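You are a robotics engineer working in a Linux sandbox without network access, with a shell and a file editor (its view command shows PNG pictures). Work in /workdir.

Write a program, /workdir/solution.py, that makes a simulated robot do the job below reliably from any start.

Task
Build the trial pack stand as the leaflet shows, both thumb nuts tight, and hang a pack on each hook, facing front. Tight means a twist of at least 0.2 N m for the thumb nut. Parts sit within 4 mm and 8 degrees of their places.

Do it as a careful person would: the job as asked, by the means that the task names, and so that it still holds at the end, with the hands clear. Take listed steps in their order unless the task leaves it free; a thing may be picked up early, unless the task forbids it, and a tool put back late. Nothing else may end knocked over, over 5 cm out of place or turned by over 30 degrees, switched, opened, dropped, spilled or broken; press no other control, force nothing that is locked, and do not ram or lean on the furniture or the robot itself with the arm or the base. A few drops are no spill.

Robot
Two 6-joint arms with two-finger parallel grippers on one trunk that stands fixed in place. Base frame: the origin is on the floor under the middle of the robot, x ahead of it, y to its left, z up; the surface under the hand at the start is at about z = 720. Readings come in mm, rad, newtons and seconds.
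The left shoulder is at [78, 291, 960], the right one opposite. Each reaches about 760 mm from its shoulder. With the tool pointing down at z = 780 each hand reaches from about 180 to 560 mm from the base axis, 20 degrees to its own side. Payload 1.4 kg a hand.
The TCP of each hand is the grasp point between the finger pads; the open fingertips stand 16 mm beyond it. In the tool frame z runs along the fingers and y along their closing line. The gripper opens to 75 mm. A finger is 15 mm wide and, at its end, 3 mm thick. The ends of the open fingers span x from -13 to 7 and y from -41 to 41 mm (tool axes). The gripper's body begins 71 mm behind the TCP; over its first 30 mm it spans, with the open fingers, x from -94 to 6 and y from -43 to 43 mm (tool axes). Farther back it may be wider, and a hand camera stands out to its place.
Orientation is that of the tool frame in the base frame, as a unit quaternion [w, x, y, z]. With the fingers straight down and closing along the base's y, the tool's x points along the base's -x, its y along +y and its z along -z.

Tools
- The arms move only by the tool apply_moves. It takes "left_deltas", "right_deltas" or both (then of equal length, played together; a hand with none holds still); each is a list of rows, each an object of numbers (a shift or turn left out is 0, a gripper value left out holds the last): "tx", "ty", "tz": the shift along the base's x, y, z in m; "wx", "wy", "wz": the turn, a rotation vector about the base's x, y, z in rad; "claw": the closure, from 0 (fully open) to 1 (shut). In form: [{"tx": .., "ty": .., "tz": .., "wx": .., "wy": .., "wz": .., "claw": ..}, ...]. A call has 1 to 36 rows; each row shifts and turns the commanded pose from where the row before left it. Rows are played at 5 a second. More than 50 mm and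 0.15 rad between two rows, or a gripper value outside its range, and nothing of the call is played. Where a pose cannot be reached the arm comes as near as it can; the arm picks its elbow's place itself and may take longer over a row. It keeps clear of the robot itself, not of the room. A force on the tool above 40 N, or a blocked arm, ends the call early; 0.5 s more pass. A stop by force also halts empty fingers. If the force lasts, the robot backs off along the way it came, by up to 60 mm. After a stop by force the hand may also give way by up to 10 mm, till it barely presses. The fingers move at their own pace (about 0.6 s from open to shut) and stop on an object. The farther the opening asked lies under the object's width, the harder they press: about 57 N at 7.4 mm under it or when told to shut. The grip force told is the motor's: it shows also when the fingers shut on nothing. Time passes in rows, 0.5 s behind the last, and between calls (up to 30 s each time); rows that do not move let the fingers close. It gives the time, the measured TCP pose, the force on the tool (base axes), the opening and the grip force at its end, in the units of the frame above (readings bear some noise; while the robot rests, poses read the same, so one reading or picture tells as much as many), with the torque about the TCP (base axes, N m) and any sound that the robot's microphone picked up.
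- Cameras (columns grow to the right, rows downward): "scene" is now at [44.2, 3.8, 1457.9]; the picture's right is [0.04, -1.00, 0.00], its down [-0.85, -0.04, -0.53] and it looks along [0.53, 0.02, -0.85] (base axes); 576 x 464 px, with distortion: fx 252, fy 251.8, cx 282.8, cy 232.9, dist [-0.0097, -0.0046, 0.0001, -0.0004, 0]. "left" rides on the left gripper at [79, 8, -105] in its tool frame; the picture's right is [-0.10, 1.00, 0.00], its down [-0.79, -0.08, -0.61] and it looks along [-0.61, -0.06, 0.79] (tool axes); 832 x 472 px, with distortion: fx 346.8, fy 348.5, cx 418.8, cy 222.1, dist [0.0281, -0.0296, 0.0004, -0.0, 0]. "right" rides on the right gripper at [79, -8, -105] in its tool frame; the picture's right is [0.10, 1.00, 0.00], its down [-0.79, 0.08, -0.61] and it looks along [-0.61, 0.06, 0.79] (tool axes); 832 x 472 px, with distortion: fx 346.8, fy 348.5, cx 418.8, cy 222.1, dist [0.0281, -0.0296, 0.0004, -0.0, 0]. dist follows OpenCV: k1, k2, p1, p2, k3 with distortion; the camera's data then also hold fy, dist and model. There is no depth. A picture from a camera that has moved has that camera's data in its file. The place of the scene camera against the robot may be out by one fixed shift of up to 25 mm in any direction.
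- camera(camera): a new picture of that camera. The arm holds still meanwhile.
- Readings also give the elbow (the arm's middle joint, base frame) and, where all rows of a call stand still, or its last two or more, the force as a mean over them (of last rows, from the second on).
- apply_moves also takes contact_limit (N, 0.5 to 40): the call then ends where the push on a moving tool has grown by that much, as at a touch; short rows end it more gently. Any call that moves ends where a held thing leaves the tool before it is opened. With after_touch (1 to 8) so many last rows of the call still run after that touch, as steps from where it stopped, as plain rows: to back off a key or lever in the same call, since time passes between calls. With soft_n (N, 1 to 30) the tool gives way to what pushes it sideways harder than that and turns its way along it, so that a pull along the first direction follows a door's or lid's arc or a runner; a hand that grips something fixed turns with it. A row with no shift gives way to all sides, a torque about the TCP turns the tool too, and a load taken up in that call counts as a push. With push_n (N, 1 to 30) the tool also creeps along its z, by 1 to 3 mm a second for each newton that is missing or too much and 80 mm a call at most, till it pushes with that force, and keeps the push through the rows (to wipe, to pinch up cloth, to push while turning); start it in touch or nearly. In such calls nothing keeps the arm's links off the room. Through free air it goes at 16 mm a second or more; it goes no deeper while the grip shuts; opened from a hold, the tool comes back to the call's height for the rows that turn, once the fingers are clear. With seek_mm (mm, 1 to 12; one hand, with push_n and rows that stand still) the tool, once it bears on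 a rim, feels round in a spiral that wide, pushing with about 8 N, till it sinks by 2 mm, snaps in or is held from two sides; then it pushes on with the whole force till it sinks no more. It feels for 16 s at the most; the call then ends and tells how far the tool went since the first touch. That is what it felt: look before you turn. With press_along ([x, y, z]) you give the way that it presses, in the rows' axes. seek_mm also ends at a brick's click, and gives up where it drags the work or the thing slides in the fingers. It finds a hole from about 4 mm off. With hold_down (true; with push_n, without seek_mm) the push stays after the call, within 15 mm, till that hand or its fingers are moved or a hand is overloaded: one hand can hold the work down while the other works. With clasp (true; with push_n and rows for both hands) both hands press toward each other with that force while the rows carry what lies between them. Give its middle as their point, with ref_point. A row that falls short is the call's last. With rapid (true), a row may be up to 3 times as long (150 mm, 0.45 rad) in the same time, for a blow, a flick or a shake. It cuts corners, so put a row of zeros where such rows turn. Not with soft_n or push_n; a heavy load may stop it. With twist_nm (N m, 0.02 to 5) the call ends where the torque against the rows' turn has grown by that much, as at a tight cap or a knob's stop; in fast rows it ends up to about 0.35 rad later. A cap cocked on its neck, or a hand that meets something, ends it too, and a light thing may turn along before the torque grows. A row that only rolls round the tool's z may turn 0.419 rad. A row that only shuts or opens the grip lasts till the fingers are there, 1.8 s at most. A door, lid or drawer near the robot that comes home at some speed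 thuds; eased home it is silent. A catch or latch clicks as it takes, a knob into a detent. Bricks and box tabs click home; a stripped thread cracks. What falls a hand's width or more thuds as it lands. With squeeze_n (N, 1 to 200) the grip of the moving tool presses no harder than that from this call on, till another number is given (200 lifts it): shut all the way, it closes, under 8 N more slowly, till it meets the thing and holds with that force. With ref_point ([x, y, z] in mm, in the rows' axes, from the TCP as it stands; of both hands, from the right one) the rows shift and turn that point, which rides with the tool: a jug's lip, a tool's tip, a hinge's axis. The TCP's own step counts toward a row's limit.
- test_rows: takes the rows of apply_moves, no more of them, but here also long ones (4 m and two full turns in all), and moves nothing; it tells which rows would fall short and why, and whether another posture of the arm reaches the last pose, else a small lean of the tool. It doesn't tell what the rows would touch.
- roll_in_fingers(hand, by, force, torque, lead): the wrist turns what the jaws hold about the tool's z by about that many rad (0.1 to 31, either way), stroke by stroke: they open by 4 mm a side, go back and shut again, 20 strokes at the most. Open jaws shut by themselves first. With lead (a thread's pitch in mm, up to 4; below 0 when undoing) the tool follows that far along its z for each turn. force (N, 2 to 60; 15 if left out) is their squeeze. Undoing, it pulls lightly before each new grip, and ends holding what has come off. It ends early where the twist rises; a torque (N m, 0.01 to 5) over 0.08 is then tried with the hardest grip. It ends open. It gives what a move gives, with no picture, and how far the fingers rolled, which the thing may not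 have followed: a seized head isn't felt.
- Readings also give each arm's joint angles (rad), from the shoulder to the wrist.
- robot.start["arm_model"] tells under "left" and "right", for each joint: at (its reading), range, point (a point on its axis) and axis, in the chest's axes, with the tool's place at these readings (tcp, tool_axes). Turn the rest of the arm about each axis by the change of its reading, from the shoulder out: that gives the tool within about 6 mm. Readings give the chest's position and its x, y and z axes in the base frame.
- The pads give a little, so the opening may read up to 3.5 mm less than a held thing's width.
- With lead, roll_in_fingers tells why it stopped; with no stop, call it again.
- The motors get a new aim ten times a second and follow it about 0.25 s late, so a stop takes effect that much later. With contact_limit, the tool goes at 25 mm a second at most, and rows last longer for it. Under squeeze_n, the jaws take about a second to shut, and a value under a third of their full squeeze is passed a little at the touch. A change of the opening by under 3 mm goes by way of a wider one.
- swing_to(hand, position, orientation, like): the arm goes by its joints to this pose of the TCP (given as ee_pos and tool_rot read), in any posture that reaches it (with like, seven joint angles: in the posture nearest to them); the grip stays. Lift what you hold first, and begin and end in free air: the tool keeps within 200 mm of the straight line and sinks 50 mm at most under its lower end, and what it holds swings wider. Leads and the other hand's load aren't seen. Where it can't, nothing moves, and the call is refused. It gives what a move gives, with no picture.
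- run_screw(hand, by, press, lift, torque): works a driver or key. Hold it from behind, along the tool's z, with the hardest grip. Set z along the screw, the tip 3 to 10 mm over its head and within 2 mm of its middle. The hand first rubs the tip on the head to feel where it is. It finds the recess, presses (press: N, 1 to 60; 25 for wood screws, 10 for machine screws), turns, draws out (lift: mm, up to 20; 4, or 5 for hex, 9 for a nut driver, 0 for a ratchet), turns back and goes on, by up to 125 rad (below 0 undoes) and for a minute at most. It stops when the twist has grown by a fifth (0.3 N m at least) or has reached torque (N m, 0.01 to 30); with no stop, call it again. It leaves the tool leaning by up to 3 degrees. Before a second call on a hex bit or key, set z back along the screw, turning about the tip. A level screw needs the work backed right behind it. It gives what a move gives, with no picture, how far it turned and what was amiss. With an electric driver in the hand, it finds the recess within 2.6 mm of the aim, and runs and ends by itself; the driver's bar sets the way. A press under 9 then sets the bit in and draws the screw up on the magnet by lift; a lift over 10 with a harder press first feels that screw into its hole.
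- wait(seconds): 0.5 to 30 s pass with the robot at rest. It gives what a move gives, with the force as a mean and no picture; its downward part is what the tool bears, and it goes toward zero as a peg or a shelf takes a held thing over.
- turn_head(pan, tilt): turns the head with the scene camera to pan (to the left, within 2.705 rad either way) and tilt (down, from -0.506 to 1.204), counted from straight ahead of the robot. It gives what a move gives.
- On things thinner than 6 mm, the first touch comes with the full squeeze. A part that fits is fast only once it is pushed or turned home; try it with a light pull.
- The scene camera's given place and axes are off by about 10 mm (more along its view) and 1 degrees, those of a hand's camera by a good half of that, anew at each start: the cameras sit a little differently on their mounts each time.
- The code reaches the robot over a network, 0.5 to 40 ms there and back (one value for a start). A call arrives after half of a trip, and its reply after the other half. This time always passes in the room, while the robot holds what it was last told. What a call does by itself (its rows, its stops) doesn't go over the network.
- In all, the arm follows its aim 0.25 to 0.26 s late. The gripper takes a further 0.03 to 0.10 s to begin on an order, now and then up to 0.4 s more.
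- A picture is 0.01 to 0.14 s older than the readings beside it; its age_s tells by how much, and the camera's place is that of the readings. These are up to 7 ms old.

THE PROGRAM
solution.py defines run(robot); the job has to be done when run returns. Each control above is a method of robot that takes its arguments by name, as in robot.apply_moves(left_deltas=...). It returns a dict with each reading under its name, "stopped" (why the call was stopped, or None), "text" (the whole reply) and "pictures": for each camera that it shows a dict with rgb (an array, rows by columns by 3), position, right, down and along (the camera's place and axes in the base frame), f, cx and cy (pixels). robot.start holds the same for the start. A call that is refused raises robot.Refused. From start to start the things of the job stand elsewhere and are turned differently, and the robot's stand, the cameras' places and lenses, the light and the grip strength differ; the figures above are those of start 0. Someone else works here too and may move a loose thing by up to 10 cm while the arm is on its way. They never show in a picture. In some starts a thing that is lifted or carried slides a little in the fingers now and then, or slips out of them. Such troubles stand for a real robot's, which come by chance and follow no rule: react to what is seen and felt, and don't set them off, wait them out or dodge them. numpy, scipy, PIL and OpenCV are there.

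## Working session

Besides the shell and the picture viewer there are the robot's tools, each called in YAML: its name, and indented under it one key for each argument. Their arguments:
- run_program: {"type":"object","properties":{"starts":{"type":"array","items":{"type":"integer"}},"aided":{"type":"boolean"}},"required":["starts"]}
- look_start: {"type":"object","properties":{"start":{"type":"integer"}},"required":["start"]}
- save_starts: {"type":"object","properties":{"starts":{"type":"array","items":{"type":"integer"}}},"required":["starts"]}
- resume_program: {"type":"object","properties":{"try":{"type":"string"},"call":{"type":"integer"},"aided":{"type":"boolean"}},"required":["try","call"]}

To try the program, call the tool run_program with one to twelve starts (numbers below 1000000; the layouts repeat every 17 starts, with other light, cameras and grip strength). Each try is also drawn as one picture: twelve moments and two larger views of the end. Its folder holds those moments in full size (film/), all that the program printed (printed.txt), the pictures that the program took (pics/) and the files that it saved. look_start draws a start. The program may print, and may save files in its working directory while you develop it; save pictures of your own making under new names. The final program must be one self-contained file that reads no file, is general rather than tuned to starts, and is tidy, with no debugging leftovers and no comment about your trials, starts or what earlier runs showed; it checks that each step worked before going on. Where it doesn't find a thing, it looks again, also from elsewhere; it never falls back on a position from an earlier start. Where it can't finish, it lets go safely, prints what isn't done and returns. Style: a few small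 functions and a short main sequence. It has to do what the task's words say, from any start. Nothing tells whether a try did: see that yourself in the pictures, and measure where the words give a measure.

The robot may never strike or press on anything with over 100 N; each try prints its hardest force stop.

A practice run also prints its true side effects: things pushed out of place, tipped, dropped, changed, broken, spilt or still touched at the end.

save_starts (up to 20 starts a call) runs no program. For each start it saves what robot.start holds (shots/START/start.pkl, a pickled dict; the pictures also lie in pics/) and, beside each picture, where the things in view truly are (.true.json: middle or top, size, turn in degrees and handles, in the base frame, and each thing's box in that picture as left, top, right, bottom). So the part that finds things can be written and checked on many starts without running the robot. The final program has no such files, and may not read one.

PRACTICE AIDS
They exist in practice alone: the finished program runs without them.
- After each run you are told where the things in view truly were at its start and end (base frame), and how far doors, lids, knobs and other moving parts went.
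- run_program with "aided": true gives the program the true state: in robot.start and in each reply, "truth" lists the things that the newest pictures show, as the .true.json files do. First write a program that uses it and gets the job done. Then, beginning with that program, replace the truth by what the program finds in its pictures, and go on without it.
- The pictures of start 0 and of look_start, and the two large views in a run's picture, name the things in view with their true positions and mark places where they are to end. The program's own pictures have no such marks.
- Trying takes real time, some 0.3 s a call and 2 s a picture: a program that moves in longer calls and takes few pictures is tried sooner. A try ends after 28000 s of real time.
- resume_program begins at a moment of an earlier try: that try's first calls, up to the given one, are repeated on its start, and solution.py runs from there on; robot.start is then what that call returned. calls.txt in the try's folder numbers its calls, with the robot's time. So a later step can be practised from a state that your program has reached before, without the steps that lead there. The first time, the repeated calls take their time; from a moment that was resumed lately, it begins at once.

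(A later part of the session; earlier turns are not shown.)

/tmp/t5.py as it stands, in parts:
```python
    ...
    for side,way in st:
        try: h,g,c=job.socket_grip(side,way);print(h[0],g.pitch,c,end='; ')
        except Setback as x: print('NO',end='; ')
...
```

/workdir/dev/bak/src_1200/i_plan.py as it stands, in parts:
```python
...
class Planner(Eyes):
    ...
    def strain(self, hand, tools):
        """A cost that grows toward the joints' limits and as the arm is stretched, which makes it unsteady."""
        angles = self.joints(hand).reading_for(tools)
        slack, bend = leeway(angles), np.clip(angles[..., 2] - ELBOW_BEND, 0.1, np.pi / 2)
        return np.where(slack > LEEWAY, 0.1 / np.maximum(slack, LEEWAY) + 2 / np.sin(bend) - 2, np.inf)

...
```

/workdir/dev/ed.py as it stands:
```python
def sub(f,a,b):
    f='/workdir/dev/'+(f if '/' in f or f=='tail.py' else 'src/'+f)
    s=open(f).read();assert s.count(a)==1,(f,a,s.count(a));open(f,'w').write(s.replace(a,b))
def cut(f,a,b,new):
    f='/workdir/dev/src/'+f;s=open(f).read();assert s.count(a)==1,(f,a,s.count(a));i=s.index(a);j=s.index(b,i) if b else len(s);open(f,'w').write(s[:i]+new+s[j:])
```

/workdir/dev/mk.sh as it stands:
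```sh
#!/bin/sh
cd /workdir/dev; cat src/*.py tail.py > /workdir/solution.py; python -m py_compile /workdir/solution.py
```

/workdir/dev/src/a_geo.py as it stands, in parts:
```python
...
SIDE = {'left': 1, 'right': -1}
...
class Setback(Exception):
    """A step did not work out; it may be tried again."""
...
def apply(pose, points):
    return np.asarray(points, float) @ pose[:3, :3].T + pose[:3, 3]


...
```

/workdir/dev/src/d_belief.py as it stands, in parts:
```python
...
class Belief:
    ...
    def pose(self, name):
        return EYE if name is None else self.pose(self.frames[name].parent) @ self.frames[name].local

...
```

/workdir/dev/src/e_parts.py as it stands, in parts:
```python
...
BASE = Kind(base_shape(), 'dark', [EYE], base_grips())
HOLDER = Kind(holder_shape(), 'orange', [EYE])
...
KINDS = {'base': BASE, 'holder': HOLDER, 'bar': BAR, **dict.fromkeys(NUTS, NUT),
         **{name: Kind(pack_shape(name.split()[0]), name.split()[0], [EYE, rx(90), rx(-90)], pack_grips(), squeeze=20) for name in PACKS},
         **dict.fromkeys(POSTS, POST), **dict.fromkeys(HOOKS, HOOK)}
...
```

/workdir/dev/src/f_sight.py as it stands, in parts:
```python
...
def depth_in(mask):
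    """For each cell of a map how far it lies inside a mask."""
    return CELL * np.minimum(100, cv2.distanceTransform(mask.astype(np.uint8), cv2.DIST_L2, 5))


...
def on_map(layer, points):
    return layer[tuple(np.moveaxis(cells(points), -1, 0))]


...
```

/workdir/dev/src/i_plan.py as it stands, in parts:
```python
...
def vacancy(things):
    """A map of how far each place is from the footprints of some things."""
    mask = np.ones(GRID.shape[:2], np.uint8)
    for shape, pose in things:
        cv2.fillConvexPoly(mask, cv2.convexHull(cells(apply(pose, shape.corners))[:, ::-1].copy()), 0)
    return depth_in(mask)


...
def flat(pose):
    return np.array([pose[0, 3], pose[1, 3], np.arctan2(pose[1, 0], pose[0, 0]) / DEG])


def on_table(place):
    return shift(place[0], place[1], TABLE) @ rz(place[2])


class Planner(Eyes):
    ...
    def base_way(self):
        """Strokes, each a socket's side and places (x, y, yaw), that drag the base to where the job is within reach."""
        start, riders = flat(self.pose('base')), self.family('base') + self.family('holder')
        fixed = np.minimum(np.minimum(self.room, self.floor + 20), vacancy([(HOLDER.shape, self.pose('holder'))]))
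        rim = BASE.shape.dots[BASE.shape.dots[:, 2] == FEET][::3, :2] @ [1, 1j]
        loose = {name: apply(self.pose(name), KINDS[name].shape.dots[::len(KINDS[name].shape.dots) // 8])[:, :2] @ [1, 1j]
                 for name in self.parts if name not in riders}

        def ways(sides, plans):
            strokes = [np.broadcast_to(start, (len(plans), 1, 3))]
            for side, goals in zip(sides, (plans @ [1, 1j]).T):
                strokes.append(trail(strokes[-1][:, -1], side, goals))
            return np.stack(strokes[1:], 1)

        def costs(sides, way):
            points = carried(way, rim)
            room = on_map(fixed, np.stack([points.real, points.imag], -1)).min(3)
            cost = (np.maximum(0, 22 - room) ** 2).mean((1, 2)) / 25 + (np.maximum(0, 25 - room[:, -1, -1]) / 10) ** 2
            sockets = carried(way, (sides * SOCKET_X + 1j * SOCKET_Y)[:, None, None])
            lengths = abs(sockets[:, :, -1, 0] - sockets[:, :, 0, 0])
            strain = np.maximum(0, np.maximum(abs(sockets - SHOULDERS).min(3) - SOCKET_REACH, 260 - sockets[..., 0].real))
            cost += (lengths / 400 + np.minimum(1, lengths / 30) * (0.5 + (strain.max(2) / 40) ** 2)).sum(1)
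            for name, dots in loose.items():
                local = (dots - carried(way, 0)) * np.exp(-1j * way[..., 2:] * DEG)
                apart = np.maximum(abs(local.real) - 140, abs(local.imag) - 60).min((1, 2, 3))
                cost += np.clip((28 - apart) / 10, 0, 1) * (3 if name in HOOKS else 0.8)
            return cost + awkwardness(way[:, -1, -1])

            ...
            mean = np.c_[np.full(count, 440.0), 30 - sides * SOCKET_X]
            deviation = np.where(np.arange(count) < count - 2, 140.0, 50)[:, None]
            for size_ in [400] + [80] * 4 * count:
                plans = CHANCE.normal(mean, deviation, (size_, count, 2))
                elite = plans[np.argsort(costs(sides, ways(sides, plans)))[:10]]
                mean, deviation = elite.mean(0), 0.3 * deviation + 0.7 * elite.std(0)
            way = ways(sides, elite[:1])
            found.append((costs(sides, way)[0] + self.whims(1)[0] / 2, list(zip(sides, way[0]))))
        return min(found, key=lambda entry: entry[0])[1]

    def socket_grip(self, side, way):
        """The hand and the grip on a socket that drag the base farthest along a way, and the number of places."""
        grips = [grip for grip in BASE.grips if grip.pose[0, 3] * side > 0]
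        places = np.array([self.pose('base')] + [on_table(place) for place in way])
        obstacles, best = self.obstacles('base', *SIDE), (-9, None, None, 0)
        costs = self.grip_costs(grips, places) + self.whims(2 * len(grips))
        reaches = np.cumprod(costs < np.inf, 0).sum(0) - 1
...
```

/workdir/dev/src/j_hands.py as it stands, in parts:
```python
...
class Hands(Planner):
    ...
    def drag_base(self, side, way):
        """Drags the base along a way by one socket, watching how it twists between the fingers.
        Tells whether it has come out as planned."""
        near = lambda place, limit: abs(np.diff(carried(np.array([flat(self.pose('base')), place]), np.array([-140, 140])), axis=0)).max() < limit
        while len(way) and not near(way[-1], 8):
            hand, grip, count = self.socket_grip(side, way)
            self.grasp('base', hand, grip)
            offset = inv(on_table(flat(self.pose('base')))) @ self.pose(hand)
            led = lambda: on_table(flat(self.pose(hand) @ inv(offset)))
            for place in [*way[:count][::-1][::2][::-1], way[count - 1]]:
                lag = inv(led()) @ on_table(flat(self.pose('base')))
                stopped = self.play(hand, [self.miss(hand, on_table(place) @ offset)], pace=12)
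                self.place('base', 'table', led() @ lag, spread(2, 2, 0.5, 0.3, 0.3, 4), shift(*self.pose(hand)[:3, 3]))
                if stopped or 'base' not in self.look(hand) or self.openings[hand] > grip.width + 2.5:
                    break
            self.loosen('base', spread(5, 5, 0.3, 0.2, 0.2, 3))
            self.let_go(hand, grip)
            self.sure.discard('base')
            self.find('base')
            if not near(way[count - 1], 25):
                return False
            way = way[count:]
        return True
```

```bash
cd /workdir/dev; cat src/e_parts.py src/f_sight.py; cat tail.py lib.py lg
```

```text
# ---------------------------------------------------------------- the parts

class Grip:
    """The tool's pose on a part: the point gripped, the frame whose y the jaws close along, the tool's pitch
    in that frame and how far the tool is drawn back so that only the fingertips hold."""

    def __init__(self, point, frame, width, pitch, back=0.0, cost=0.0, fits=True):
        self.pose = shift(*point) @ frame @ ry(-pitch) @ DOWN @ shift(0, 0, -back)
        self.centre = shift(0, 0, back)
        self.width, self.opening, self.pitch, self.fits = width, min(75, round(width) + 20), pitch, fits
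        self.cost = cost + back / 12


class Kind:
    """A kind of part: its model, the colour it is looked for by, how it can lie and how it can be gripped."""

    def __init__(self, shape, colour, rests, grips=(), twins=(EYE,), squeeze=200):
        self.shape, self.colour, self.grips, self.twins, self.squeeze = shape, colour, list(grips), twins, squeeze
        self.rests = [shift(0, 0, -apply(rest, shape.corners)[:, 2].min()) @ shift(*-apply(rest, shape.middle)[:2]) @ rest
                      for rest in rests]


def post_grips():
    for yaw, pitch, back in product((0, 90, 180, 270), range(-60, 61, 10), (0, 15)):
        yield Grip((0, 0, 106), rz(yaw), 14, pitch, back, abs(pitch - 10) / 30)


def bar_grips():
    for yaw, along, pitch in product((0, 180), (-80, -37, 0, 37, 80), range(-30, 41, 10)):
        eye_in_view = along == -80 and 10 <= pitch <= 30
        yield Grip(apply(rz(yaw), (along, 0, 13)), rz(yaw), 6, pitch, 7, abs(pitch) / 60 + abs(along) / 60, eye_in_view)


def nut_grips():
    for yaw, pitch in product(range(0, 360, 15), range(-30, 41, 10)):
        yield Grip((0, 0, 10), rz(yaw), 27, pitch, 9 + abs(pitch) / 12, abs(pitch) / 20, pitch == 0)


def hook_grips():
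    for yaw, pitch in product((0, 180), range(-30, 41, 10)):
        yield Grip((0, 0, -3), rz(yaw), 12.6, pitch, 11 + abs(pitch) / 10, abs(pitch) / 30)
    for yaw, pitch in product((0, 180), (-60, -50, 50, 60)):
        yield Grip(apply(rz(yaw), (-np.sign(pitch) * 4, 0, -2)), rz(yaw), 12.6, pitch, 11, 2, False)


def pack_grips():
    for yaw, pitch, back in product((90, 270), range(-60, 61, 10), (0, 13)):
        yield Grip((0, 0, 47), rz(yaw), 48, pitch, back, abs(pitch - 30) / 40, yaw == 90 and pitch >= 20)


def base_grips():
    for x, yaw, pitch in product((-SOCKET_X, SOCKET_X), (0, 90, 180, 270), range(-30, 41, 10)):
        yield Grip((x, SOCKET_Y, 25), rz(yaw), 21.2, pitch, 5, abs(pitch) / 40)


BASE = Kind(base_shape(), 'dark', [EYE], base_grips())
HOLDER = Kind(holder_shape(), 'orange', [EYE])
POST = Kind(post_shape(), None, [EYE, rx(90)], post_grips(), [rz(yaw) for yaw in (0, 90, 180, 270)])
BAR = Kind(bar_shape(), 'dark', [EYE], bar_grips(), [EYE, rz(180)])
NUT = Kind(nut_shape(), 'red', [EYE], nut_grips(), [rz(yaw) for yaw in range(0, 360, 15)])
HOOK = Kind(hook_shape(), None, [rx(7), ry(90) @ rz(7), ry(-90) @ rz(-7), ry(180) @ rx(-9)], hook_grips())
POSTS, NUTS, HOOKS = ['left post', 'right post'], ['first nut', 'second nut'], ['first hook', 'second hook', 'third hook']
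PACKS = ['orange pack', 'green pack', 'blue pack']
KINDS = {'base': BASE, 'holder': HOLDER, 'bar': BAR, **dict.fromkeys(NUTS, NUT),
         **{name: Kind(pack_shape(name.split()[0]), name.split()[0], [EYE, rx(90), rx(-90)], pack_grips(), squeeze=20) for name in PACKS},
         **dict.fromkeys(POSTS, POST), **dict.fromkeys(HOOKS, HOOK)}
IN_HOLDER = {**{name: shift(x, 60, 10) for name, x in zip(POSTS, (-40, 40))},
             **{name: shift(x, -5, 45) @ rx(1) for name, x in zip(HOOKS, (-52, 0, 52))}}
DECK = deck_shape()


# ---------------------------------------------------------------- seeing the table

CELL = 5.0
GRID = np.stack(np.meshgrid(np.arange(150, 900, CELL), np.arange(-650, 650, CELL), [TABLE], indexing='ij'), -1)[:, :, 0]
SEEN, GOOD = 0.48, 0.62
SHIFTED, JOSTLED = spread(3, 3, 0.3, 0.2, 0.2, 3), spread(1.5, 1.5, 1.5, 2, 2, 2)


def opened(mask, cells):
    return cv2.morphologyEx(mask.astype(np.uint8), cv2.MORPH_OPEN, np.ones((cells, cells), np.uint8))


def depth_in(mask):
    """For each cell of a map how far it lies inside a mask."""
    return CELL * np.minimum(100, cv2.distanceTransform(mask.astype(np.uint8), cv2.DIST_L2, 5))


def window(name):
    """How far a pose that a search gives may be out."""
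    return spread(3, 3, 3, 1.5, 1.5, 5 if KINDS[name].shape.radius < 70 else 2.5)


def cells(points):
    return np.clip(((points[..., :2] - GRID[0, 0, :2]) / CELL).round().astype(np.int32), 0, np.array(GRID.shape[:2]) - 1)


def on_map(layer, points):
    return layer[tuple(np.moveaxis(cells(points), -1, 0))]


class World(Belief):
    """The arms, the cameras and the parts as they are believed to be, and the room left between them."""

    def __init__(self):
        super().__init__()
        self.add('table', Frame(None, shift(0, 0, TABLE)), spread(0, 0, 1, 0, 0, 0))
        self.parts, self.openings = [], {}
        self.room = self.floor = np.full(GRID.shape[:2], 100.0)
        self.table = self.room > 0

    def place(self, name, parent, pose, cov, about=None):
        self.put(name, parent, pose, cov, about)
        self.parts = [part for part in KINDS if part in self.parts or part == name]

    def forget(self, name):
        self.parts = [part for part in self.parts if part != name]

    def family(self, name):
        """A part and all that rides on it."""
        return [name] + [kin for part in self.parts if self.frames[part].parent == name for kin in self.family(part)]

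    def screens(self, view, skip):
        """What can stand between a camera and a part."""
        eye = self.pose(view.camera)
        things = [(KINDS[name].shape, self.pose(name), -0.2) for name in self.parts if name not in skip]
        things += [(gripper_shape(round(opening), view.camera != hand + ' camera'), self.pose(hand), 1.0)
                   for hand, opening in self.openings.items()]
        return [(shape, inv(pose) @ eye, grown) for shape, pose, grown in things + [(DECK, EYE, -6.0)]]

    def model(self, name):
        return fingers_shape(round(self.openings[name], 1)) if name in SIDE else KINDS[name].shape

    def fitted(self, view, name, within=None):
        """The best fit of a part, or of a hand's fingers, and the noise that the picture's blur gives it."""
        shape, (expected, cov) = self.model(name), self.relative(name, view.camera)
        points = apply(expected, shape.points)
        middle = np.average(shape.points, 0, (view.inside(points) + 1e-6) / (points ** 2).sum(1)) * (name not in SIDE)
        ray = middle - inv(expected)[:3, 3]
        blur = (0.7 if view.camera == 'scene' else 0.35) * norm(ray) / view.focal[0]
        noise = spread(*[blur] * 3, *[0.1 + blur / min(shape.radius, 80) / DEG] * 3)
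        noise[:3, :3] += np.outer(ray, ray) / 300 ** 2
        noise = adjoint(shift(*middle)) @ noise @ adjoint(shift(*middle)).T
        screens = [] if name in SIDE else self.screens(view, [name])
        fit = best_fit(view, shape, expected, noise + (cov if within is None else within), screens)
        if fit and (fit.surprise > 30 or name != 'base' and self.painted(view, shape, fit.pose, screens) < 0.5):
            fit.score = 0.0
        if fit and name == 'base':
            fit.score = min(fit.score, 1.7 * fit.support[0])
        return fit, noise

    def observe(self, view, name, within=None):
        """Takes in a good fit. Gives its score, or None if the thing is not in view. If the fit is poor,
        it tries whether the part has shifted a little or the hand is not quite where it was thought to be."""
        fit, noise = self.fitted(view, name, within)
        if fit and fit.score < GOOD and within is None and name in self.parts:
            before = self.cov.copy()
            self.loosen(name, SHIFTED if self.frames[name].parent == 'table' else JOSTLED)
            self.loosen(self.frames[view.camera].parent or view.camera, spread(2, 2, 2, 0.4, 0.4, 0.4))
            wider = self.fitted(view, name)[0]
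            if wider and wider.score > max(SEEN + 0.05, fit.score + 0.12):
                fit = wider
            else:
                self.cov = before
        if fit and fit.score >= SEEN:
            self.absorb(name, view.camera, fit, noise * (1 + (max(0, 0.72 - fit.score) / 0.07) ** 2))
        return fit and fit.score

    def observe_all(self, view, names):
        """Observes parts, the plainest first; if they do not agree with that one, it begins with another."""
        extent = {name: KINDS[name].shape.lengths[view.visible(KINDS[name].shape, self.relative(name, view.camera)[0],
                                                               self.screens(view, [name]))[0]].sum() for name in names}
        names = sorted((name for name in names if extent[name] > 25), key=lambda name: -extent[name])
        before, trials = (self.frames, self.cov), [(-1, {}, self.frames, self.cov)]
        for lead in names[:3]:
            self.frames, self.cov = deepcopy(before)
            scores = {name: self.observe(view, name) for name in sorted(names, key=lambda name: name != lead)}
            trials.append((np.mean([0.6 if score is None else score for score in scores.values()]), scores, self.frames, self.cov))
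            if trials[-1][0] > GOOD:
                break
        _, scores, self.frames, self.cov = max(trials, key=lambda trial: trial[0])
        return scores

    def adopt(self, view, name, pose):
        """Takes a part to lie about at a pose if the picture bears that out."""
        self.place(name, 'table', pose, spread(80, 80, 0.3, 0.2, 0.2, 30))
        if (self.observe(view, name, window(name)) or 0) < SEEN:
            self.forget(name)
        return name in self.parts

    @staticmethod
    def painted(view, shape, pose, screens):
        """The share of a shape's lit spots that have their colour if it is at this pose in the camera's frame."""
        spots = view.visible(shape, pose, screens)[1]
        pixels = view.project(apply(pose, shape.spots[spots]))
        votes = view.lookup(view.colours(), pixels)[np.arange(len(spots)), shape.colours[spots]]
        lit = (shape.colours[spots] < COLOURS.index('dark')) & (view.lookup(view.image, pixels).max(1) > 32)
        return (votes[lit].sum() + 1) / (lit.sum() + 1)

    def silhouettes(self, view, screens, margin):
        mask = np.zeros(view.size[::-1], np.uint8)
        for shape, back, _ in screens:
            for solid in shape.hulls:
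                points = apply(inv(back), solid)
                if (points[:, 2] > 20).sum() > 2:
                    outline = cv2.convexHull(view.project(points[points[:, 2] > 20]).round().astype(np.int32))
                    cv2.fillConvexPoly(mask, outline, 1)
        return cv2.dilate(mask, np.ones((2 * margin + 1,) * 2, np.uint8)) > 0

    def candidates(self, view, name, near=None):
        """Poses at which the picture seems to show a part, best first."""
        kind, back = KINDS[name], inv(self.pose(view.camera))
        flat = [part for part in self.parts if part in ('base', 'holder') and kind.shape.radius < 100]
        screens = self.silhouettes(view, self.screens(view, self.family(name) + flat), 1)
        hints = view.colours()[..., COLOURS.index(kind.colour)] if kind.colour else np.abs(view.edges(1.5)) > 0.4
        hints = cv2.dilate((hints & ~screens).astype(np.uint8), np.ones((7, 7), np.uint8)) > 0
        places = GRID[self.table & (GRID[..., 0] < 720) & (GRID[..., 1] > -450)]
        if near is not None:
            places = places[norm(places[:, :2] - near[:2], axis=1) < near[2]]
        for part in flat:
            on_it = (np.abs(apply(inv(self.pose(part)), places)[:, :2]) < KINDS[part].shape.high[:2]).all(1)
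            places = places + np.outer(on_it, [0, 0, PLATE if part == 'base' else 10])
        found = []
        for rest in kind.rests[:1] if view.camera == 'scene' and name in PACKS and name not in self.frames else kind.rests:
            middles = apply(back, places[:, None] + apply(rest, kind.shape.middle) * [[1], [1.8]])
            likely = places[(view.inside(middles) & view.lookup(hints, view.project(middles))).any(1)]
            tiles = (likely[:, :2] // 100) @ [1, 100]
            for tile in np.unique(tiles):
                found += search_tile(view, back, kind.shape, likely[tiles == tile], rest, screens)
        best = []
        for score, pose in sorted(found, key=lambda entry: -entry[0])[:400]:
            if all(norm(untwist(inv(other) @ pose) * [1, 1, 1, 40, 40, 40]) > 14 for _, other in best):
                best.append((score, pose))
        return best[:6]

    def map_room(self, view):
        """Maps, from a scene picture, the table and how far each place on it is from things that are not parts."""
        pixels = view.project(apply(inv(self.pose(view.camera)), GRID))
        light = np.log(cv2.GaussianBlur(view.image.mean(2), (0, 0), 0.8) + 20)
        slope = np.hypot(*np.gradient(light))
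        pale = view.colours()[..., COLOURS.index('pale')]
        plain = pale & (slope < max(0.022, 4 * np.median(slope[pale])))
        own = self.silhouettes(view, self.screens(view, [])[:len(self.parts)], 7)
        free = opened(view.lookup(plain | own, pixels), 5)
        labels = cv2.connectedComponents(free, connectivity=4)[1]
        free = (labels == np.bincount(labels[(norm(GRID[..., :2] - [380, 0], axis=2) < 300) & (free > 0)]).argmax()).astype(np.uint8)
        table = cv2.fillConvexPoly(np.zeros_like(free), cv2.convexHull(cv2.findNonZero(free)), 1)
        clutter = opened(1 - opened(depth_in(table) * (1 - free) < 25, 9), 8) * (GRID[..., 0] > 260)
        self.table = depth_in(1 - table) < 40
        self.floor = depth_in(free)
        self.room = depth_in(1 - clutter) - depth_in(clutter)


# ======== development tail
import pickle as _pk, time as _tm, os as _os, sys as _sys, traceback as _tb
exec(open('/workdir/dev/dbg.py').read())
np.set_printoptions(precision=1,suppress=True,linewidth=220)
_LOG=open('log.txt','w',buffering=1);_T0=_tm.time()
def log(*a): print(*a,file=_LOG)
class Proxy:
    def __init__(s,r): s.r=r;s.n=0;s.start=r.start;s.Refused=r.Refused;s.truth={};s.last=r.start
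    def __getattr__(s,k):
        f=getattr(s.r,k)
        def g(**kw):
            o=f(**kw);s.n+=1
            if k=='test_rows':
                if 'other arm' in o['text']: log('   TEST',o['text'][:200])
                return o
            if k=='camera':
                if 'truth' in o: s.truth=o['truth']
                s.pic=o['pictures'][kw['camera']];return o
            s.last=o;h='left' if 'left_deltas' in kw or kw.get('hand')=='left' else 'right'
            rows=kw.get(h+'_deltas',[]);d=[sum(r.get(a,0) for r in rows)*(1000 if a[0]=='t' else 57.3) for a in('tx','ty','tz','wx','wy','wz')]
            log(f"    #{s.n} {k[:5]} {h[0]} n{len(rows)} {np.array(d)}",{a:b for a,b in kw.items() if 'deltas' not in a and a!='hand'} or '',o.get(h+'_ee_pos'),'F',o.get(h+'_ft_force'),'w',o.get(h+'_width'),'Tz',o.get(h+'_wrist_torque',[0,0,0])[2],o.get(h+'_grasp_force'),o.get('stopped') or '',*[f'{a}={b}' for a,b in o.items() if 'sound' in a or 'heard' in a])
            return o
        return g
def _wrap(cls,name,show=None):
    f=getattr(cls,name)
    def g(self,*a,**k):
        log(f'{_tm.time()-_T0:.0f}s #{self.robot.n} {name}',*[x if isinstance(x,str) else f'grip(p{x.pitch} w{x.width} b{x.centre[2,3]:.0f})' if isinstance(x,Grip) else x[:3,3] if getattr(x,'shape',0)==(4,4) else '' for x in a])
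        try: r=f(self,*a,**k)
        except Setback as e:
            if not getattr(e,'told',0): log('  !!',name,e);e.told=1
            raise
        if show: log('   ->',show(r))
        return r
    setattr(cls,name,g)
for _c,_ns in ((Arms,'travel'),(Eyes,'examine locate survey take_stock'),(Planner,'plan base_way'),(Fitter,'present watch engage release start_nut'),(Job,'fit recover set_base inspect'),(Hands,'grasp check_load set_down fetch put_aside drag_base let_go')):
    for _n in _ns.split(): _wrap(_c,_n)
_gl=Fitter.glance
def _glance(self,hand,*a,**k): _gl(self,hand,*a,**k);_mate(self,'GLANCE')
Fitter.glance=_glance
def _mate(self,tag):
    m=getattr(self,'_m',None)
    if m: log('  ',tag,self.apart(m),untwist(self.offset(m.name))[3:]/DEG,'sd %.2f'%self.doubt(m)[1],*([terr(self,m.name,m.target)] if tag!=' step' and self.robot.truth else []))
_st=Fitter.steer;_wa=Fitter.watch;_pe=Eyes.peer
def _steer(self,hand,mate,*a,**k): self._m=mate;_st(self,hand,mate,*a,**k);_mate(self,' step')
def _watch(self,hand,mate,*a,**k): self._m=mate;_wa(self,hand,mate,*a,**k)
def _peer(self,hand,point,*a,**k):
    r=_pe(self,hand,point,*a,**k)
    if r is not None:
        d=point-self.pose(hand+' camera')[:3,3];log('   ray az %.0f el %.0f d %.0f'%(np.arctan2(d[1],d[0])/DEG,np.arcsin(d[2]/norm(d))/DEG,norm(d)))
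        if self.held(OTHER[hand]): _mate(self,'WATCH')
    return r
Fitter.steer=_steer;Fitter.watch=_watch;Eyes.peer=_peer
_wrap(Fitter,'sink',lambda r:round(r,1));_wrap(Eyes,'spot',str);_wrap(Arms,'glide',lambda r:round(r,2))
_oa=World.observe_all;_SUP={};_ft=World.fitted
def _fitted(self,view,name,*a):
    r=_ft(self,view,name,*a)
    if r[0]: _SUP[name]=r[0].support
    return r
World.fitted=_fitted
def _raw(job,n,view,names):
    pic=dict(job.robot.pic);pic['rgb']=cv2.imencode('.jpg',pic['rgb'],[1,96])[1]
    _pk.dump(dict(pic=pic,camera=view.camera,names=names,cov=job.cov,slots=job.slots,parts=job.parts,openings=job.openings,truth=job.robot.truth,frames={k:(type(f).__name__,f.__dict__) for k,f in job.frames.items()}),open(f'raw_{n:04d}.pkl','wb'))
def _observe_all(self,view,names):
    n=self.robot.n;_raw(self,n,view,names);_SUP.clear();sc=_oa(self,view,names)
    log(f'   #{n} {view.camera}',' '.join(f"{k.split()[0][:3]}{k.split()[-1][0]}:{'-' if v is None else int(v*100)}" for k,v in sc.items()),*([f"sup{_SUP['base'][0]*100:.0f}"] if 'base' in _SUP else []))
    cv2.imwrite(f'ov_{n:04d}.jpg',overlay(self,view,list(sc),scores=sc)[...,::-1],[1,88])
    return sc
World.observe_all=_observe_all
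def checkpoint(job,tag):
    d=dict(job.__dict__);p=d.pop('robot');d['reply']={k:v for k,v in d['reply'].items() if k!='pictures'};d['view']=d['_m']=d['watched']=d['scene']=None
    fr={k:(type(f).__name__,f.__dict__) for k,f in d.pop('frames').items()};gr={h:g.__dict__ for h,g in d.pop('grips').items()}
    _pk.dump((p.n,d,fr,gr),open(f'ck_{p.n:04d}.pkl','wb'));log(f'==== checkpoint {tag} call {p.n}')
def restore(job,f):
    n,d,fr,gr=_pk.load(open(f,'rb'));job.__dict__.update(d);job.robot.n=n;job.frames={}
    for k,(t,dd) in fr.items(): o=object.__new__(globals()[t]);o.__dict__.update(dd);job.frames[k]=o
    for h,dd in gr.items(): o=object.__new__(Grip);o.__dict__.update(dd);job.grips[h]=o
    job.read(job.robot.start);job.setbacks=0
    for k in('tight','seen','missed','faced'): job.__dict__.setdefault(k,set())
_fi=Job.fit;_rc=Job.recover
def _fit(self,name): checkpoint(self,name);_fi(self,name);cmp(self,name);rel(self,name)
def _recover(self): checkpoint(self,'setback');_rc(self)
Job.fit=_fit;Job.recover=_recover
def rel(job,name): log('REL',name,untwist(job.offset(name))*[1,1,1,57.3,57.3,57.3],'sd',np.sqrt(np.diag(job.relative(name,SEATS[name][0])[1]))*[1,1,1,57.3,57.3,57.3])
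def state(job):
    for n in job.parts: T=job.pose(n);log(f'  {n:12s} on {job.frames[n].parent:10s}',apply(T,KINDS[n].shape.middle),round(yaw_of(T),1),'tilt',round(np.degrees(np.arccos(min(1,T[2,2]))),1),n in job.sure)
_run=run
def whole(job,*steps):
    with suppress(Setback):
        for step in steps: checkpoint(job,step);job.persist(getattr(job,step))
        for name in SEATS:
            if not job.done(name): job.persist(job.fit,name)
        job.persist(job.inspect)
        for name in PACKS:
            if not job.done(name): job.persist(job.fit,name)
    job.finish()
def run(robot):
    job=Job(Proxy(robot))
    try: exec(open('/workdir/dev/script.py').read(),{**globals(),'job':job,'robot':job.robot})
    except Exception as e: log(_tb.format_exc());print('FAILED',repr(e));checkpoint(job,'failed')
    state(job);print('calls',job.robot.n,'time',round(_tm.time()-_T0))
def cmp(job,*names):
    TN={'stand base':['base'],'parts holder':['holder'],'crossbar':['bar'],'thumb nut':NUTS,'stand post':POSTS,'display hook':HOOKS,'vitamin d pack':PACKS[:1],'probiotic pack':PACKS[1:2],'melatonin pack':PACKS[2:]}
    for n in names:
        T=job.pose(n);m=apply(T,KINDS[n].shape.middle)
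        c=[t for t in job.robot.truth if n in TN.get(t['name'],[])]
        if c:
            t=min(c,key=lambda t:norm(m-t['centre']));log('   TRUE',n,t['centre'],t.get('yaw'),t.get('tilt'),'err',m-t['centre'],round(yaw_of(T),1))

_TN={'stand base':['base'],'parts holder':['holder'],'crossbar':['bar'],'thumb nut':NUTS,'stand post':POSTS,'display hook':HOOKS,'vitamin d pack':PACKS[:1],'probiotic pack':PACKS[1:2],'melatonin pack':PACKS[2:]}
def terr(job,a,b):
    e=[]
    for n in (a,b):
        m=apply(job.pose(n),KINDS[n].shape.middle);c=[t for t in job.robot.truth if n in _TN.get(t['name'],[])]
        if not c: return ''
        e.append(min((m-t['centre'] for t in c),key=norm))
    return 'ERR '+str((e[0]-e[1])@job.pose('base')[:3,:3])
import glob as _g,os as _o
_d=_o.path.dirname(_o.path.abspath(__file__))
for _f in sorted(_g.glob(_d+'/src/*.py')): exec(compile(open(_f).read(),_f,'exec'))
exec(open(_d+'/dbg.py').read())
def offline(f):
    import pickle
    n,d,fr,gr=pickle.load(open(f,'rb'));job=object.__new__(Job);job.__dict__.update(d);job.frames={};job.grips={};job.setbacks=0
    for k,(t,dd) in fr.items(): o=object.__new__(globals()[t]);o.__dict__.update(dd);job.frames[k]=o
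    for h,dd in gr.items(): o=object.__new__(Grip);o.__dict__.update(dd);job.grips[h]=o
    return job
def raw(run,n):
    d=pickle.load(open(glob.glob(f'/workdir/runs/{run}*')[0]+f'/raw_{n:04d}.pkl','rb'));job=object.__new__(Job);job.frames={}
    for k,(t,dd) in d.pop('frames').items(): o=object.__new__(globals()[t]);o.__dict__.update(dd);job.frames[k]=o
    job.__dict__.update(d);d['pic']['rgb']=cv2.imdecode(d['pic']['rgb'],1);job.view=View(d['pic'],d['camera']);return job
#!/bin/sh
# lg RUN [from-regex]: compact log
grep -v '^    #[0-9]* apply\| on table \| on holder \|^  File\|~~\|^    [a-z]' /workdir/runs/$1*/log.txt | sed -n "/${2:-.}/,\$p" | sed 's/  */ /g; s/^[0-9]*s //; s/ camera//' | grep -v ' glide \|^ -> [0-9.]*$' | cut -c1-${3:-150}
```

```bash
cd /workdir/dev; cp -r src bak/src_1345; cat > /tmp/e.py <<'EOF'
import sys;sys.path.insert(0,'/workdir/dev')
from ed import sub,cut
f='i_plan.py'
sub(f,"""            cost = (np.maximum(0, 22 - room) ** 2).mean((1, 2)) / 25 + (np.maximum(0, 25 - room[:, -1, -1]) / 10) ** 2
""","""            cost = (np.maximum(0, 22 - room) ** 2).mean((1, 2)) / 25 + (np.maximum(0, 25 - room[:, -1, -1]) / 10) ** 2
            cost += (np.maximum(0, min(12, room_now) - room.min((1, 2))) / 5) ** 2
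""")
sub(f,"""        loose = {name: apply(self.pose(name), KINDS[name].shape.dots[::len""","""        room_now = on_map(fixed, apply(self.pose('base'), np.c_[rim.real, rim.imag, 0 * rim.real])).min()
        loose = {name: apply(self.pose(name), KINDS[name].shape.dots[::len""")
sub(f,"""            cost += (lengths / 400 + np.minimum(1, lengths / 30) * (0.5 + (strain.max(2) / 40) ** 2)).sum(1)
""","""            cost += (0.5 + lengths / 400 + (strain.max(2) / 40) ** 2).sum(1)
""")
sub(f,"""        return min(found, key=lambda entry: entry[0])[1]

    def socket_grip(self, side, way):
        \"\"\"The hand and the grip on a socket that drag the base farthest along a way, and the number of places.\"\"\"
        grips = [grip for grip in BASE.grips if grip.pose[0, 3] * side > 0]
        places = np.array([self.pose('base')] + [on_table(place) for place in way])
        obstacles, best = self.obstacles('base', *SIDE), (-9, None, None, 0)
""","""        for _, strokes in sorted(found, key=lambda entry: entry[0]):
            with suppress(Setback):
                for begin, (side, way) in zip([start] + [way[-1] for _, way in strokes], strokes):
                    self.socket_grip(side, begin, way, loose)
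                return strokes
        raise Setback('there is no way for the base')

    def socket_grip(self, side, start, way, cleared=()):
        \"\"\"The hand and the grip on a socket that drag the base farthest along a way, and the number of places.\"\"\"
        grips = [grip for grip in BASE.grips if grip.pose[0, 3] * side > 0]
        places = np.array([on_table(place) for place in (start, *way)])
        obstacles, best = self.obstacles('base', *SIDE, *cleared), (-9, None, None, 0)
""")
sub('j_hands.py',"self.socket_grip(side, way)","self.socket_grip(side, flat(self.pose('base')), way)")
EOF
python3 /tmp/e.py; sed -i 's/job.socket_grip(side,way)/job.socket_grip(side,flat(job.pose("base")),way)/' /tmp/t5.py; time python3 /tmp/t5.py
```

```text
043_start0 5.2 3 [409.2  38.3 -97.4] 0.12 [420.2 421.3] ['bar', 'first nut', 'blue pack'] r 20 10; r 40 10; r 10 10; 
043_start1 5.0 2 [408.7  45.9 -98.5] 0.24 [419.6 422.7] ['bar'] l 20 10; r 20 10; 
043_start3 6.9 1 [410.5  13.6 -92.7] 0.01 [420.2 420.3] ['bar'] r 40 10; 
043_start4 5.6 3 [ 408.4   64.7 -102.2] 0.8 [421.7 425.4] ['bar', 'first nut', 'second nut', 'blue pack'] l 20 10; l 40 10; r 10 10; 
043_start6 5.5 2 [412.4  35.1 -96.7] 0.23 [422.8 423.9] ['bar'] r 40 10; l 20 10; 
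043_start8 5.0 1 [ 408.6   69.8 -102.5] 1.04 [421.  428.1] ['bar'] l 40 10; 
043_start12 5.5 3 [ 403.    81.8 -103.2] 1.88 [414.  429.1] ['bar', 'second nut', 'green pack'] l 20 10; l 40 10; l 0 10; 
042_start5 6.2 5 [407.7  19.2 266.3] 0.02 [417.8 418.3] ['bar', 'first nut', 'second nut'] r 40 9; r 40 10; r 20 10; r 40 10; r 10 10; 
real	0m46.560s
user	0m42.250s
sys	0m1.620s
```

View /tmp/a.png

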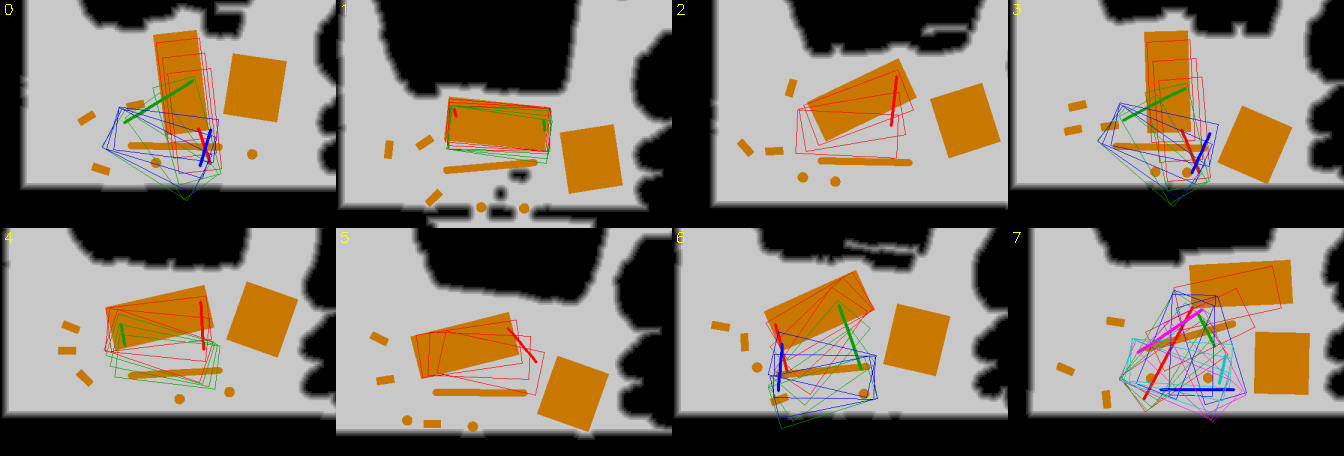

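```bash
cd /workdir/dev; cat > /tmp/e.py <<'EOF'
import sys;sys.path.insert(0,'/workdir/dev')
from ed import sub,cut
f='i_plan.py'
sub(f,"fixed = np.minimum(np.minimum(self.room, self.floor + 20), vacancy([(HOLDER.shape, self.pose('holder'))]))",
"fixed = np.min([self.room, self.floor + 20, depth_in(self.table) - 25, vacancy([(HOLDER.shape, self.pose('holder'))])], 0)")
EOF
python3 /tmp/e.py; time python3 /tmp/t5.py; grep -n "def deck_shape" -A14 src/b_shapes.py; grep -n "def base_shape" -A16 src/b_shapes.py
```

```text
043_start0 5.3 3 [409.1  40.7 -98. ] 0.16 [420.7 421.3] ['bar', 'first nut', 'blue pack'] r 20 10; r 40 10; r 10 10; 
043_start1 5.3 2 [408.7  45.9 -98.5] 0.24 [419.6 422.7] ['bar'] l 20 10; r 20 10; 
043_start3 5.5 1 [410.5  13.6 -92.7] 0.01 [420.2 420.3] ['bar'] r 40 10; 
043_start4 5.3 3 [ 408.5   65.1 -102. ] 0.81 [421.2 426.1] ['bar', 'first nut', 'second nut', 'blue pack'] l 20 10; l 40 10; r 10 10; 
043_start6 5.1 2 [412.4  35.1 -96.7] 0.23 [422.8 423.9] ['bar'] r 40 10; l 20 10; 
043_start8 5.4 1 [ 408.6   69.8 -102.5] 1.04 [421.  428.1] ['bar'] l 40 10; 
043_start12 5.7 3 [ 408.3   76.9 -102.9] 1.52 [419.7 431.1] ['bar', 'first nut', 'second nut', 'blue pack'] l 20 10; l 40 10; l 0 10; 
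042_start5 5.7 4 [409.   24.8 265.4] 0.03 [418.8 420.1] ['bar', 'first nut', 'second nut', 'blue pack'] r 40 10; l 40 10; l 40 10; l 40 10; 
233:def deck_shape():
234-    """The plate that the arms stand on, with the distance that the robot keeps from it."""
235-    shape = Shape(15)
236-    shape.prism(box(0, 169, -520, 520), 700, 847, seen='')
237-    return shape.finish()
238-
239-
107:def base_shape():
108-    shape = Shape(6)
109-    shape.prism(square(3), 0, FEET, seen='')
110-    shape.prism(box(-140, 140, -60, 60), FEET, PLATE)
111-    shape.outline(box(-100, 100, -55.1, -28.8), PLATE + 0.3)
112-    shape.paint('red', np.linspace(-90, 90, 10), [-48, -36], PLATE)
113-    shape.paint('dark', np.linspace(-125, 125, 9), [-10, 48], PLATE)
114-    shape.spacing = 4
115-    for x in (-SOCKET_X, SOCKET_X):
116-        shape.prism(square(10.6, x, SOCKET_Y), PLATE, SOCKET_TOP)
117-        shape.outline(square(7.4, x, SOCKET_Y), SOCKET_TOP)
118-    return shape.finish()
119-
120-
121-def holder_shape():
122-    shape = Shape(6)
123-    shape.prism(box(-75, 75, -85, 85), 0, 10)
real	0m44.758s
user	0m41.139s
sys	0m1.787s
```

View /tmp/a.png

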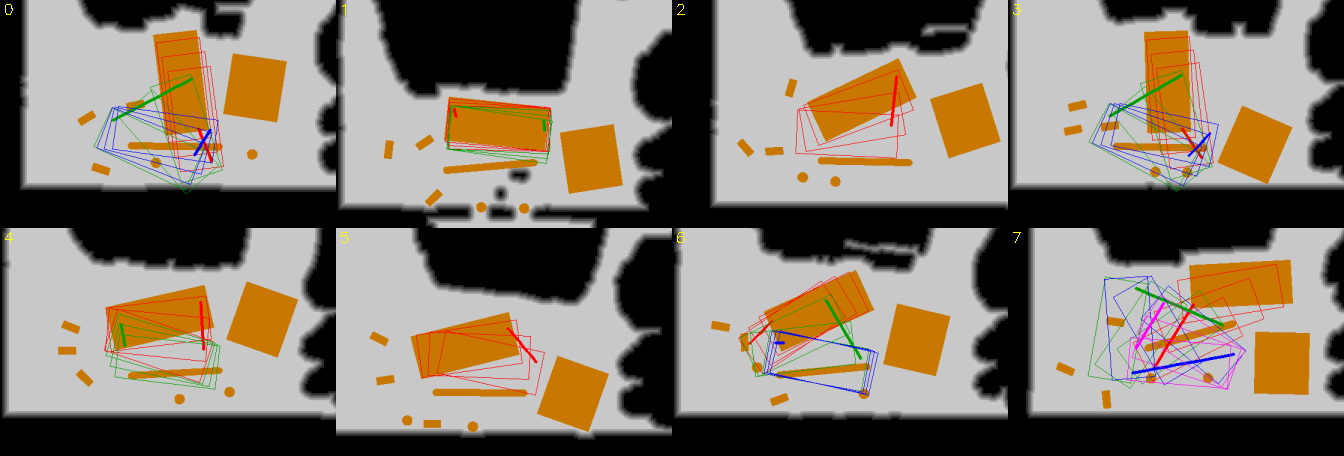

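```bash
cd /workdir/dev; ./mk.sh
```

```text
(no output)
```

run_program:
  starts: [0,1,5,6]
  aided: true

```text
start 0: the program ran to its end; ended at 1327 s after 954 calls; force stops 1, the hardest at 40 N; side effects: none; picture: runs/045_start0/film.png
truly, at the start (base frame, mm): stand base middle [556.0, -2.0, 739.0], turned -173.0 degrees; stand post middle [608.0, -176.0, 809.0], turned -99.0 degrees; stand post middle [596.0, -255.0, 809.0], turned -99.0 degrees; crossbar middle [380.0, 14.0, 731.0], turned -91.0 degrees; display hook middle [517.0, -150.0, 755.0], turned -99.0 degrees; vitamin d pack middle [457.0, 259.0, 767.0], turned -58.0 degrees; display hook middle [509.0, -201.0, 755.0], turned -99.0 degrees; probiotic pack middle [316.0, 219.0, 767.0], turned -108.0 degrees; display hook middle [501.0, -253.0, 755.0], turned -99.0 degrees; melatonin pack middle [492.0, 124.0, 767.0], turned -78.0 degrees; thumb nut middle [334.0, 67.0, 728.0], turned 5.0 degrees; thumb nut middle [358.0, -200.0, 728.0], turned 95.0 degrees; parts holder middle [542.0, -206.0, 742.0], turned -99.0 degrees; biotin bottle middle [355.0, -440.0, 758.0], turned -105.0 degrees; ginkgo bottle middle [455.0, -440.0, 761.0], turned -90.0 degrees; magnesium bottle middle [325.0, -525.0, 764.0], turned -80.0 degrees
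truly, at the end (base frame, mm): stand base middle [410.0, 41.0, 739.0], turned -96.0 degrees; stand post middle [452.0, 159.0, 807.0], turned -7.0 degrees; stand post middle [427.0, -83.0, 807.0], turned -98.0 degrees; crossbar middle [440.0, 38.0, 869.0], turned -96.0 degrees; display hook middle [419.0, 116.0, 867.0], turned -96.0 degrees; vitamin d pack middle [419.0, 116.0, 825.0], turned -96.0 degrees; display hook middle [412.0, 42.0, 867.0], turned -96.0 degrees; probiotic pack middle [411.0, 43.0, 825.0], turned -96.0 degrees; display hook middle [404.0, -32.0, 867.0], turned -96.0 degrees; melatonin pack middle [403.0, -31.0, 825.0], turned -96.0 degrees; thumb nut middle [452.0, 159.0, 886.0], turned -167.0 degrees; thumb nut middle [427.0, -83.0, 886.0], turned 117.0 degrees; magnesium bottle middle [325.0, -525.0, 764.0], turned -80.0 degrees; biotin bottle middle [355.0, -440.0, 758.0], turned -105.0 degrees; turmeric bottle middle [415.0, -525.0, 763.0], turned -65.0 degrees; brown carton left bottom flap middle [345.0, -680.0, 728.0], turned to 0.0 degrees (shut 90.0, open 0.0)
truly, parts that move: brown carton left bottom flap turns from 90 (shut) to 0 (open) degrees: 0 at the start, 0 to 0 on the way, 0 at the end
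The first nut is tight: it bears 0.46 N m.
Setback: the second nut is not where it was.
The second nut is tight: it bears 0.49 N m.
The stand is built and the packs hang on it.
calls 954 time 1570

start 1: the program ran to its end; ended at 1417 s after 974 calls; force stops 0; side effects: none; picture: runs/045_start1/film.png
truly, at the start (base frame, mm): stand base middle [441.0, 55.0, 739.0], turned -96.0 degrees; stand post middle [397.0, -159.0, 809.0], turned -81.0 degrees; stand post middle [409.0, -238.0, 809.0], turned -81.0 degrees; crossbar middle [321.0, 71.0, 731.0], turned -85.0 degrees; display hook middle [302.0, -161.0, 755.0], turned -81.0 degrees; vitamin d pack middle [367.0, 353.0, 767.0], turned -5.0 degrees; display hook middle [310.0, -213.0, 755.0], turned -81.0 degrees; probiotic pack middle [234.0, 228.0, 767.0], turned 134.0 degrees; display hook middle [318.0, -264.0, 755.0], turned -81.0 degrees; melatonin pack middle [387.0, 253.0, 767.0], turned -55.0 degrees; thumb nut middle [209.0, 96.0, 728.0], turned 34.0 degrees; thumb nut middle [207.0, -23.0, 728.0], turned -116.0 degrees; parts holder middle [344.0, -208.0, 742.0], turned -81.0 degrees; leaflet middle [649.0, 83.0, 853.0], turned -89.0 degrees; ginkgo bottle middle [355.0, -390.0, 761.0], turned -90.0 degrees; biotin bottle middle [255.0, -390.0, 758.0], turned -105.0 degrees
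truly, at the end (base frame, mm): stand base middle [410.0, 47.0, 739.0], turned -99.0 degrees; stand post middle [459.0, 163.0, 807.0], turned -11.0 degrees; stand post middle [419.0, -78.0, 807.0], turned -102.0 degrees; crossbar middle [440.0, 42.0, 869.0], turned -99.0 degrees; display hook middle [423.0, 119.0, 868.0], turned -99.0 degrees; vitamin d pack middle [423.0, 119.0, 825.0], turned -99.0 degrees; display hook middle [411.0, 46.0, 868.0], turned -99.0 degrees; probiotic pack middle [411.0, 46.0, 825.0], turned -99.0 degrees; display hook middle [399.0, -27.0, 868.0], turned -99.0 degrees; melatonin pack middle [397.0, -27.0, 825.0], turned -100.0 degrees; thumb nut middle [459.0, 163.0, 886.0], turned 68.0 degrees; thumb nut middle [419.0, -78.0, 886.0], turned 140.0 degrees; magnesium bottle middle [225.0, -475.0, 764.0], turned -80.0 degrees; biotin bottle middle [255.0, -390.0, 758.0], turned -105.0 degrees; turmeric bottle middle [315.0, -475.0, 763.0], turned -65.0 degrees; brown carton left bottom flap middle [245.0, -630.0, 728.0], turned to 0.0 degrees (shut 90.0, open 0.0)
truly, parts that move: brown carton left bottom flap turns from 90 (shut) to 0 (open) degrees: 0 at the start, 0 to 0 on the way, 0 at the end
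The first nut is tight: it bears 0.36 N m.
The second nut is tight: it bears 0.35 N m.
The stand is built and the packs hang on it.
calls 974 time 1638

start 5: the program ran to its end; ended at 1538 s after 1114 calls; force stops 0; side effects: none; picture: runs/045_start5/film.png
truly, at the start (base frame, mm): stand base middle [627.0, -148.0, 739.0], turned 93.0 degrees; stand post middle [469.0, -222.0, 809.0], turned -91.0 degrees; stand post middle [468.0, -302.0, 809.0], turned -91.0 degrees; crossbar middle [483.0, -7.0, 731.0], turned -74.0 degrees; display hook middle [376.0, -208.0, 755.0], turned -91.0 degrees; vitamin d pack middle [390.0, 338.0, 767.0], turned -113.0 degrees; display hook middle [375.0, -260.0, 755.0], turned -91.0 degrees; probiotic pack middle [306.0, 224.0, 767.0], turned -175.0 degrees; display hook middle [374.0, -312.0, 755.0], turned -91.0 degrees; melatonin pack middle [521.0, 200.0, 767.0], turned 81.0 degrees; thumb nut middle [365.0, 102.0, 728.0], turned 1.0 degrees; thumb nut middle [367.0, -56.0, 728.0], turned -70.0 degrees; parts holder middle [408.0, -261.0, 742.0], turned -91.0 degrees; biotin bottle middle [355.0, -440.0, 758.0], turned -105.0 degrees; ginkgo bottle middle [455.0, -440.0, 761.0], turned -90.0 degrees; magnesium bottle middle [325.0, -525.0, 764.0], turned -80.0 degrees
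truly, at the end (base frame, mm): stand base middle [408.0, 32.0, 739.0], turned -95.0 degrees; stand post middle [448.0, 151.0, 807.0], turned -7.0 degrees; stand post middle [427.0, -93.0, 807.0], turned -97.0 degrees; crossbar middle [438.0, 29.0, 869.0], turned -95.0 degrees; display hook middle [415.0, 107.0, 868.0], turned -95.0 degrees; vitamin d pack middle [416.0, 107.0, 825.0], turned -95.0 degrees; display hook middle [409.0, 33.0, 868.0], turned -95.0 degrees; probiotic pack middle [408.0, 33.0, 825.0], turned -95.0 degrees; display hook middle [403.0, -41.0, 868.0], turned -95.0 degrees; melatonin pack middle [403.0, -41.0, 825.0], turned -95.0 degrees; thumb nut middle [448.0, 151.0, 886.0], turned -137.0 degrees; thumb nut middle [427.0, -93.0, 886.0], turned -90.0 degrees; magnesium bottle middle [325.0, -525.0, 764.0], turned -80.0 degrees; biotin bottle middle [355.0, -440.0, 758.0], turned -105.0 degrees; turmeric bottle middle [415.0, -525.0, 763.0], turned -65.0 degrees; brown carton left bottom flap middle [345.0, -680.0, 728.0], turned to 0.0 degrees (shut 90.0, open 0.0)
truly, parts that move: brown carton left bottom flap turns from 90 (shut) to 0 (open) degrees: 0 at the start, 0 to 0 on the way, 0 at the end
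Setback: the base is not where it was.
The first nut is tight: it bears 0.37 N m.
The second nut is tight: it bears 0.40 N m.
The stand is built and the packs hang on it.
calls 1114 time 1785

start 6: the program ran to its end; ended at 1312 s after 916 calls; force stops 0; side effects: none; picture: runs/045_start6/film.png
truly, at the start (base frame, mm): stand base middle [534.0, 56.0, 739.0], turned -77.0 degrees; stand post middle [599.0, -209.0, 809.0], turned -109.0 degrees; stand post middle [572.0, -285.0, 809.0], turned -109.0 degrees; crossbar middle [380.0, 13.0, 731.0], turned -86.0 degrees; display hook middle [515.0, -167.0, 755.0], turned -109.0 degrees; vitamin d pack middle [441.0, 312.0, 767.0], turned 89.0 degrees; display hook middle [498.0, -216.0, 755.0], turned -109.0 degrees; probiotic pack middle [365.0, 264.0, 767.0], turned -134.0 degrees; display hook middle [480.0, -265.0, 755.0], turned -109.0 degrees; melatonin pack middle [505.0, 302.0, 767.0], turned -111.0 degrees; thumb nut middle [308.0, 1.0, 728.0], turned 18.0 degrees; thumb nut middle [328.0, -137.0, 728.0], turned -96.0 degrees; magnesium bottle middle [325.0, -475.0, 764.0], turned -80.0 degrees; biotin bottle middle [355.0, -390.0, 758.0], turned -105.0 degrees; turmeric bottle middle [415.0, -475.0, 763.0], turned -65.0 degrees; ginkgo bottle middle [455.0, -390.0, 761.0], turned -90.0 degrees
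truly, at the end (base frame, mm): stand base middle [413.0, 35.0, 739.0], turned -97.0 degrees; stand post middle [458.0, 152.0, 807.0], turned -9.0 degrees; stand post middle [428.0, -90.0, 807.0], turned -99.0 degrees; crossbar middle [443.0, 32.0, 869.0], turned -97.0 degrees; display hook middle [424.0, 110.0, 868.0], turned -97.0 degrees; vitamin d pack middle [423.0, 111.0, 825.0], turned -97.0 degrees; display hook middle [415.0, 37.0, 868.0], turned -97.0 degrees; probiotic pack middle [415.0, 37.0, 825.0], turned -97.0 degrees; display hook middle [405.0, -37.0, 868.0], turned -97.0 degrees; melatonin pack middle [404.0, -36.0, 825.0], turned -97.0 degrees; thumb nut middle [458.0, 152.0, 886.0], turned -159.0 degrees; thumb nut middle [428.0, -90.0, 886.0], turned 114.0 degrees; magnesium bottle middle [325.0, -475.0, 764.0], turned -80.0 degrees; biotin bottle middle [355.0, -390.0, 758.0], turned -105.0 degrees; brown carton left bottom flap middle [345.0, -630.0, 728.0], turned to 0.0 degrees (shut 90.0, open 0.0); turmeric bottle middle [415.0, -475.0, 763.0], turned -65.0 degrees
truly, parts that move: brown carton left bottom flap turns from 90 (shut) to 0 (open) degrees: 0 at the start, 0 to 0 on the way, 0 at the end
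The first nut is tight: it bears 0.34 N m.
The second nut is tight: it bears 0.38 N m.
The stand is built and the packs hang on it.
calls 916 time 1522
```

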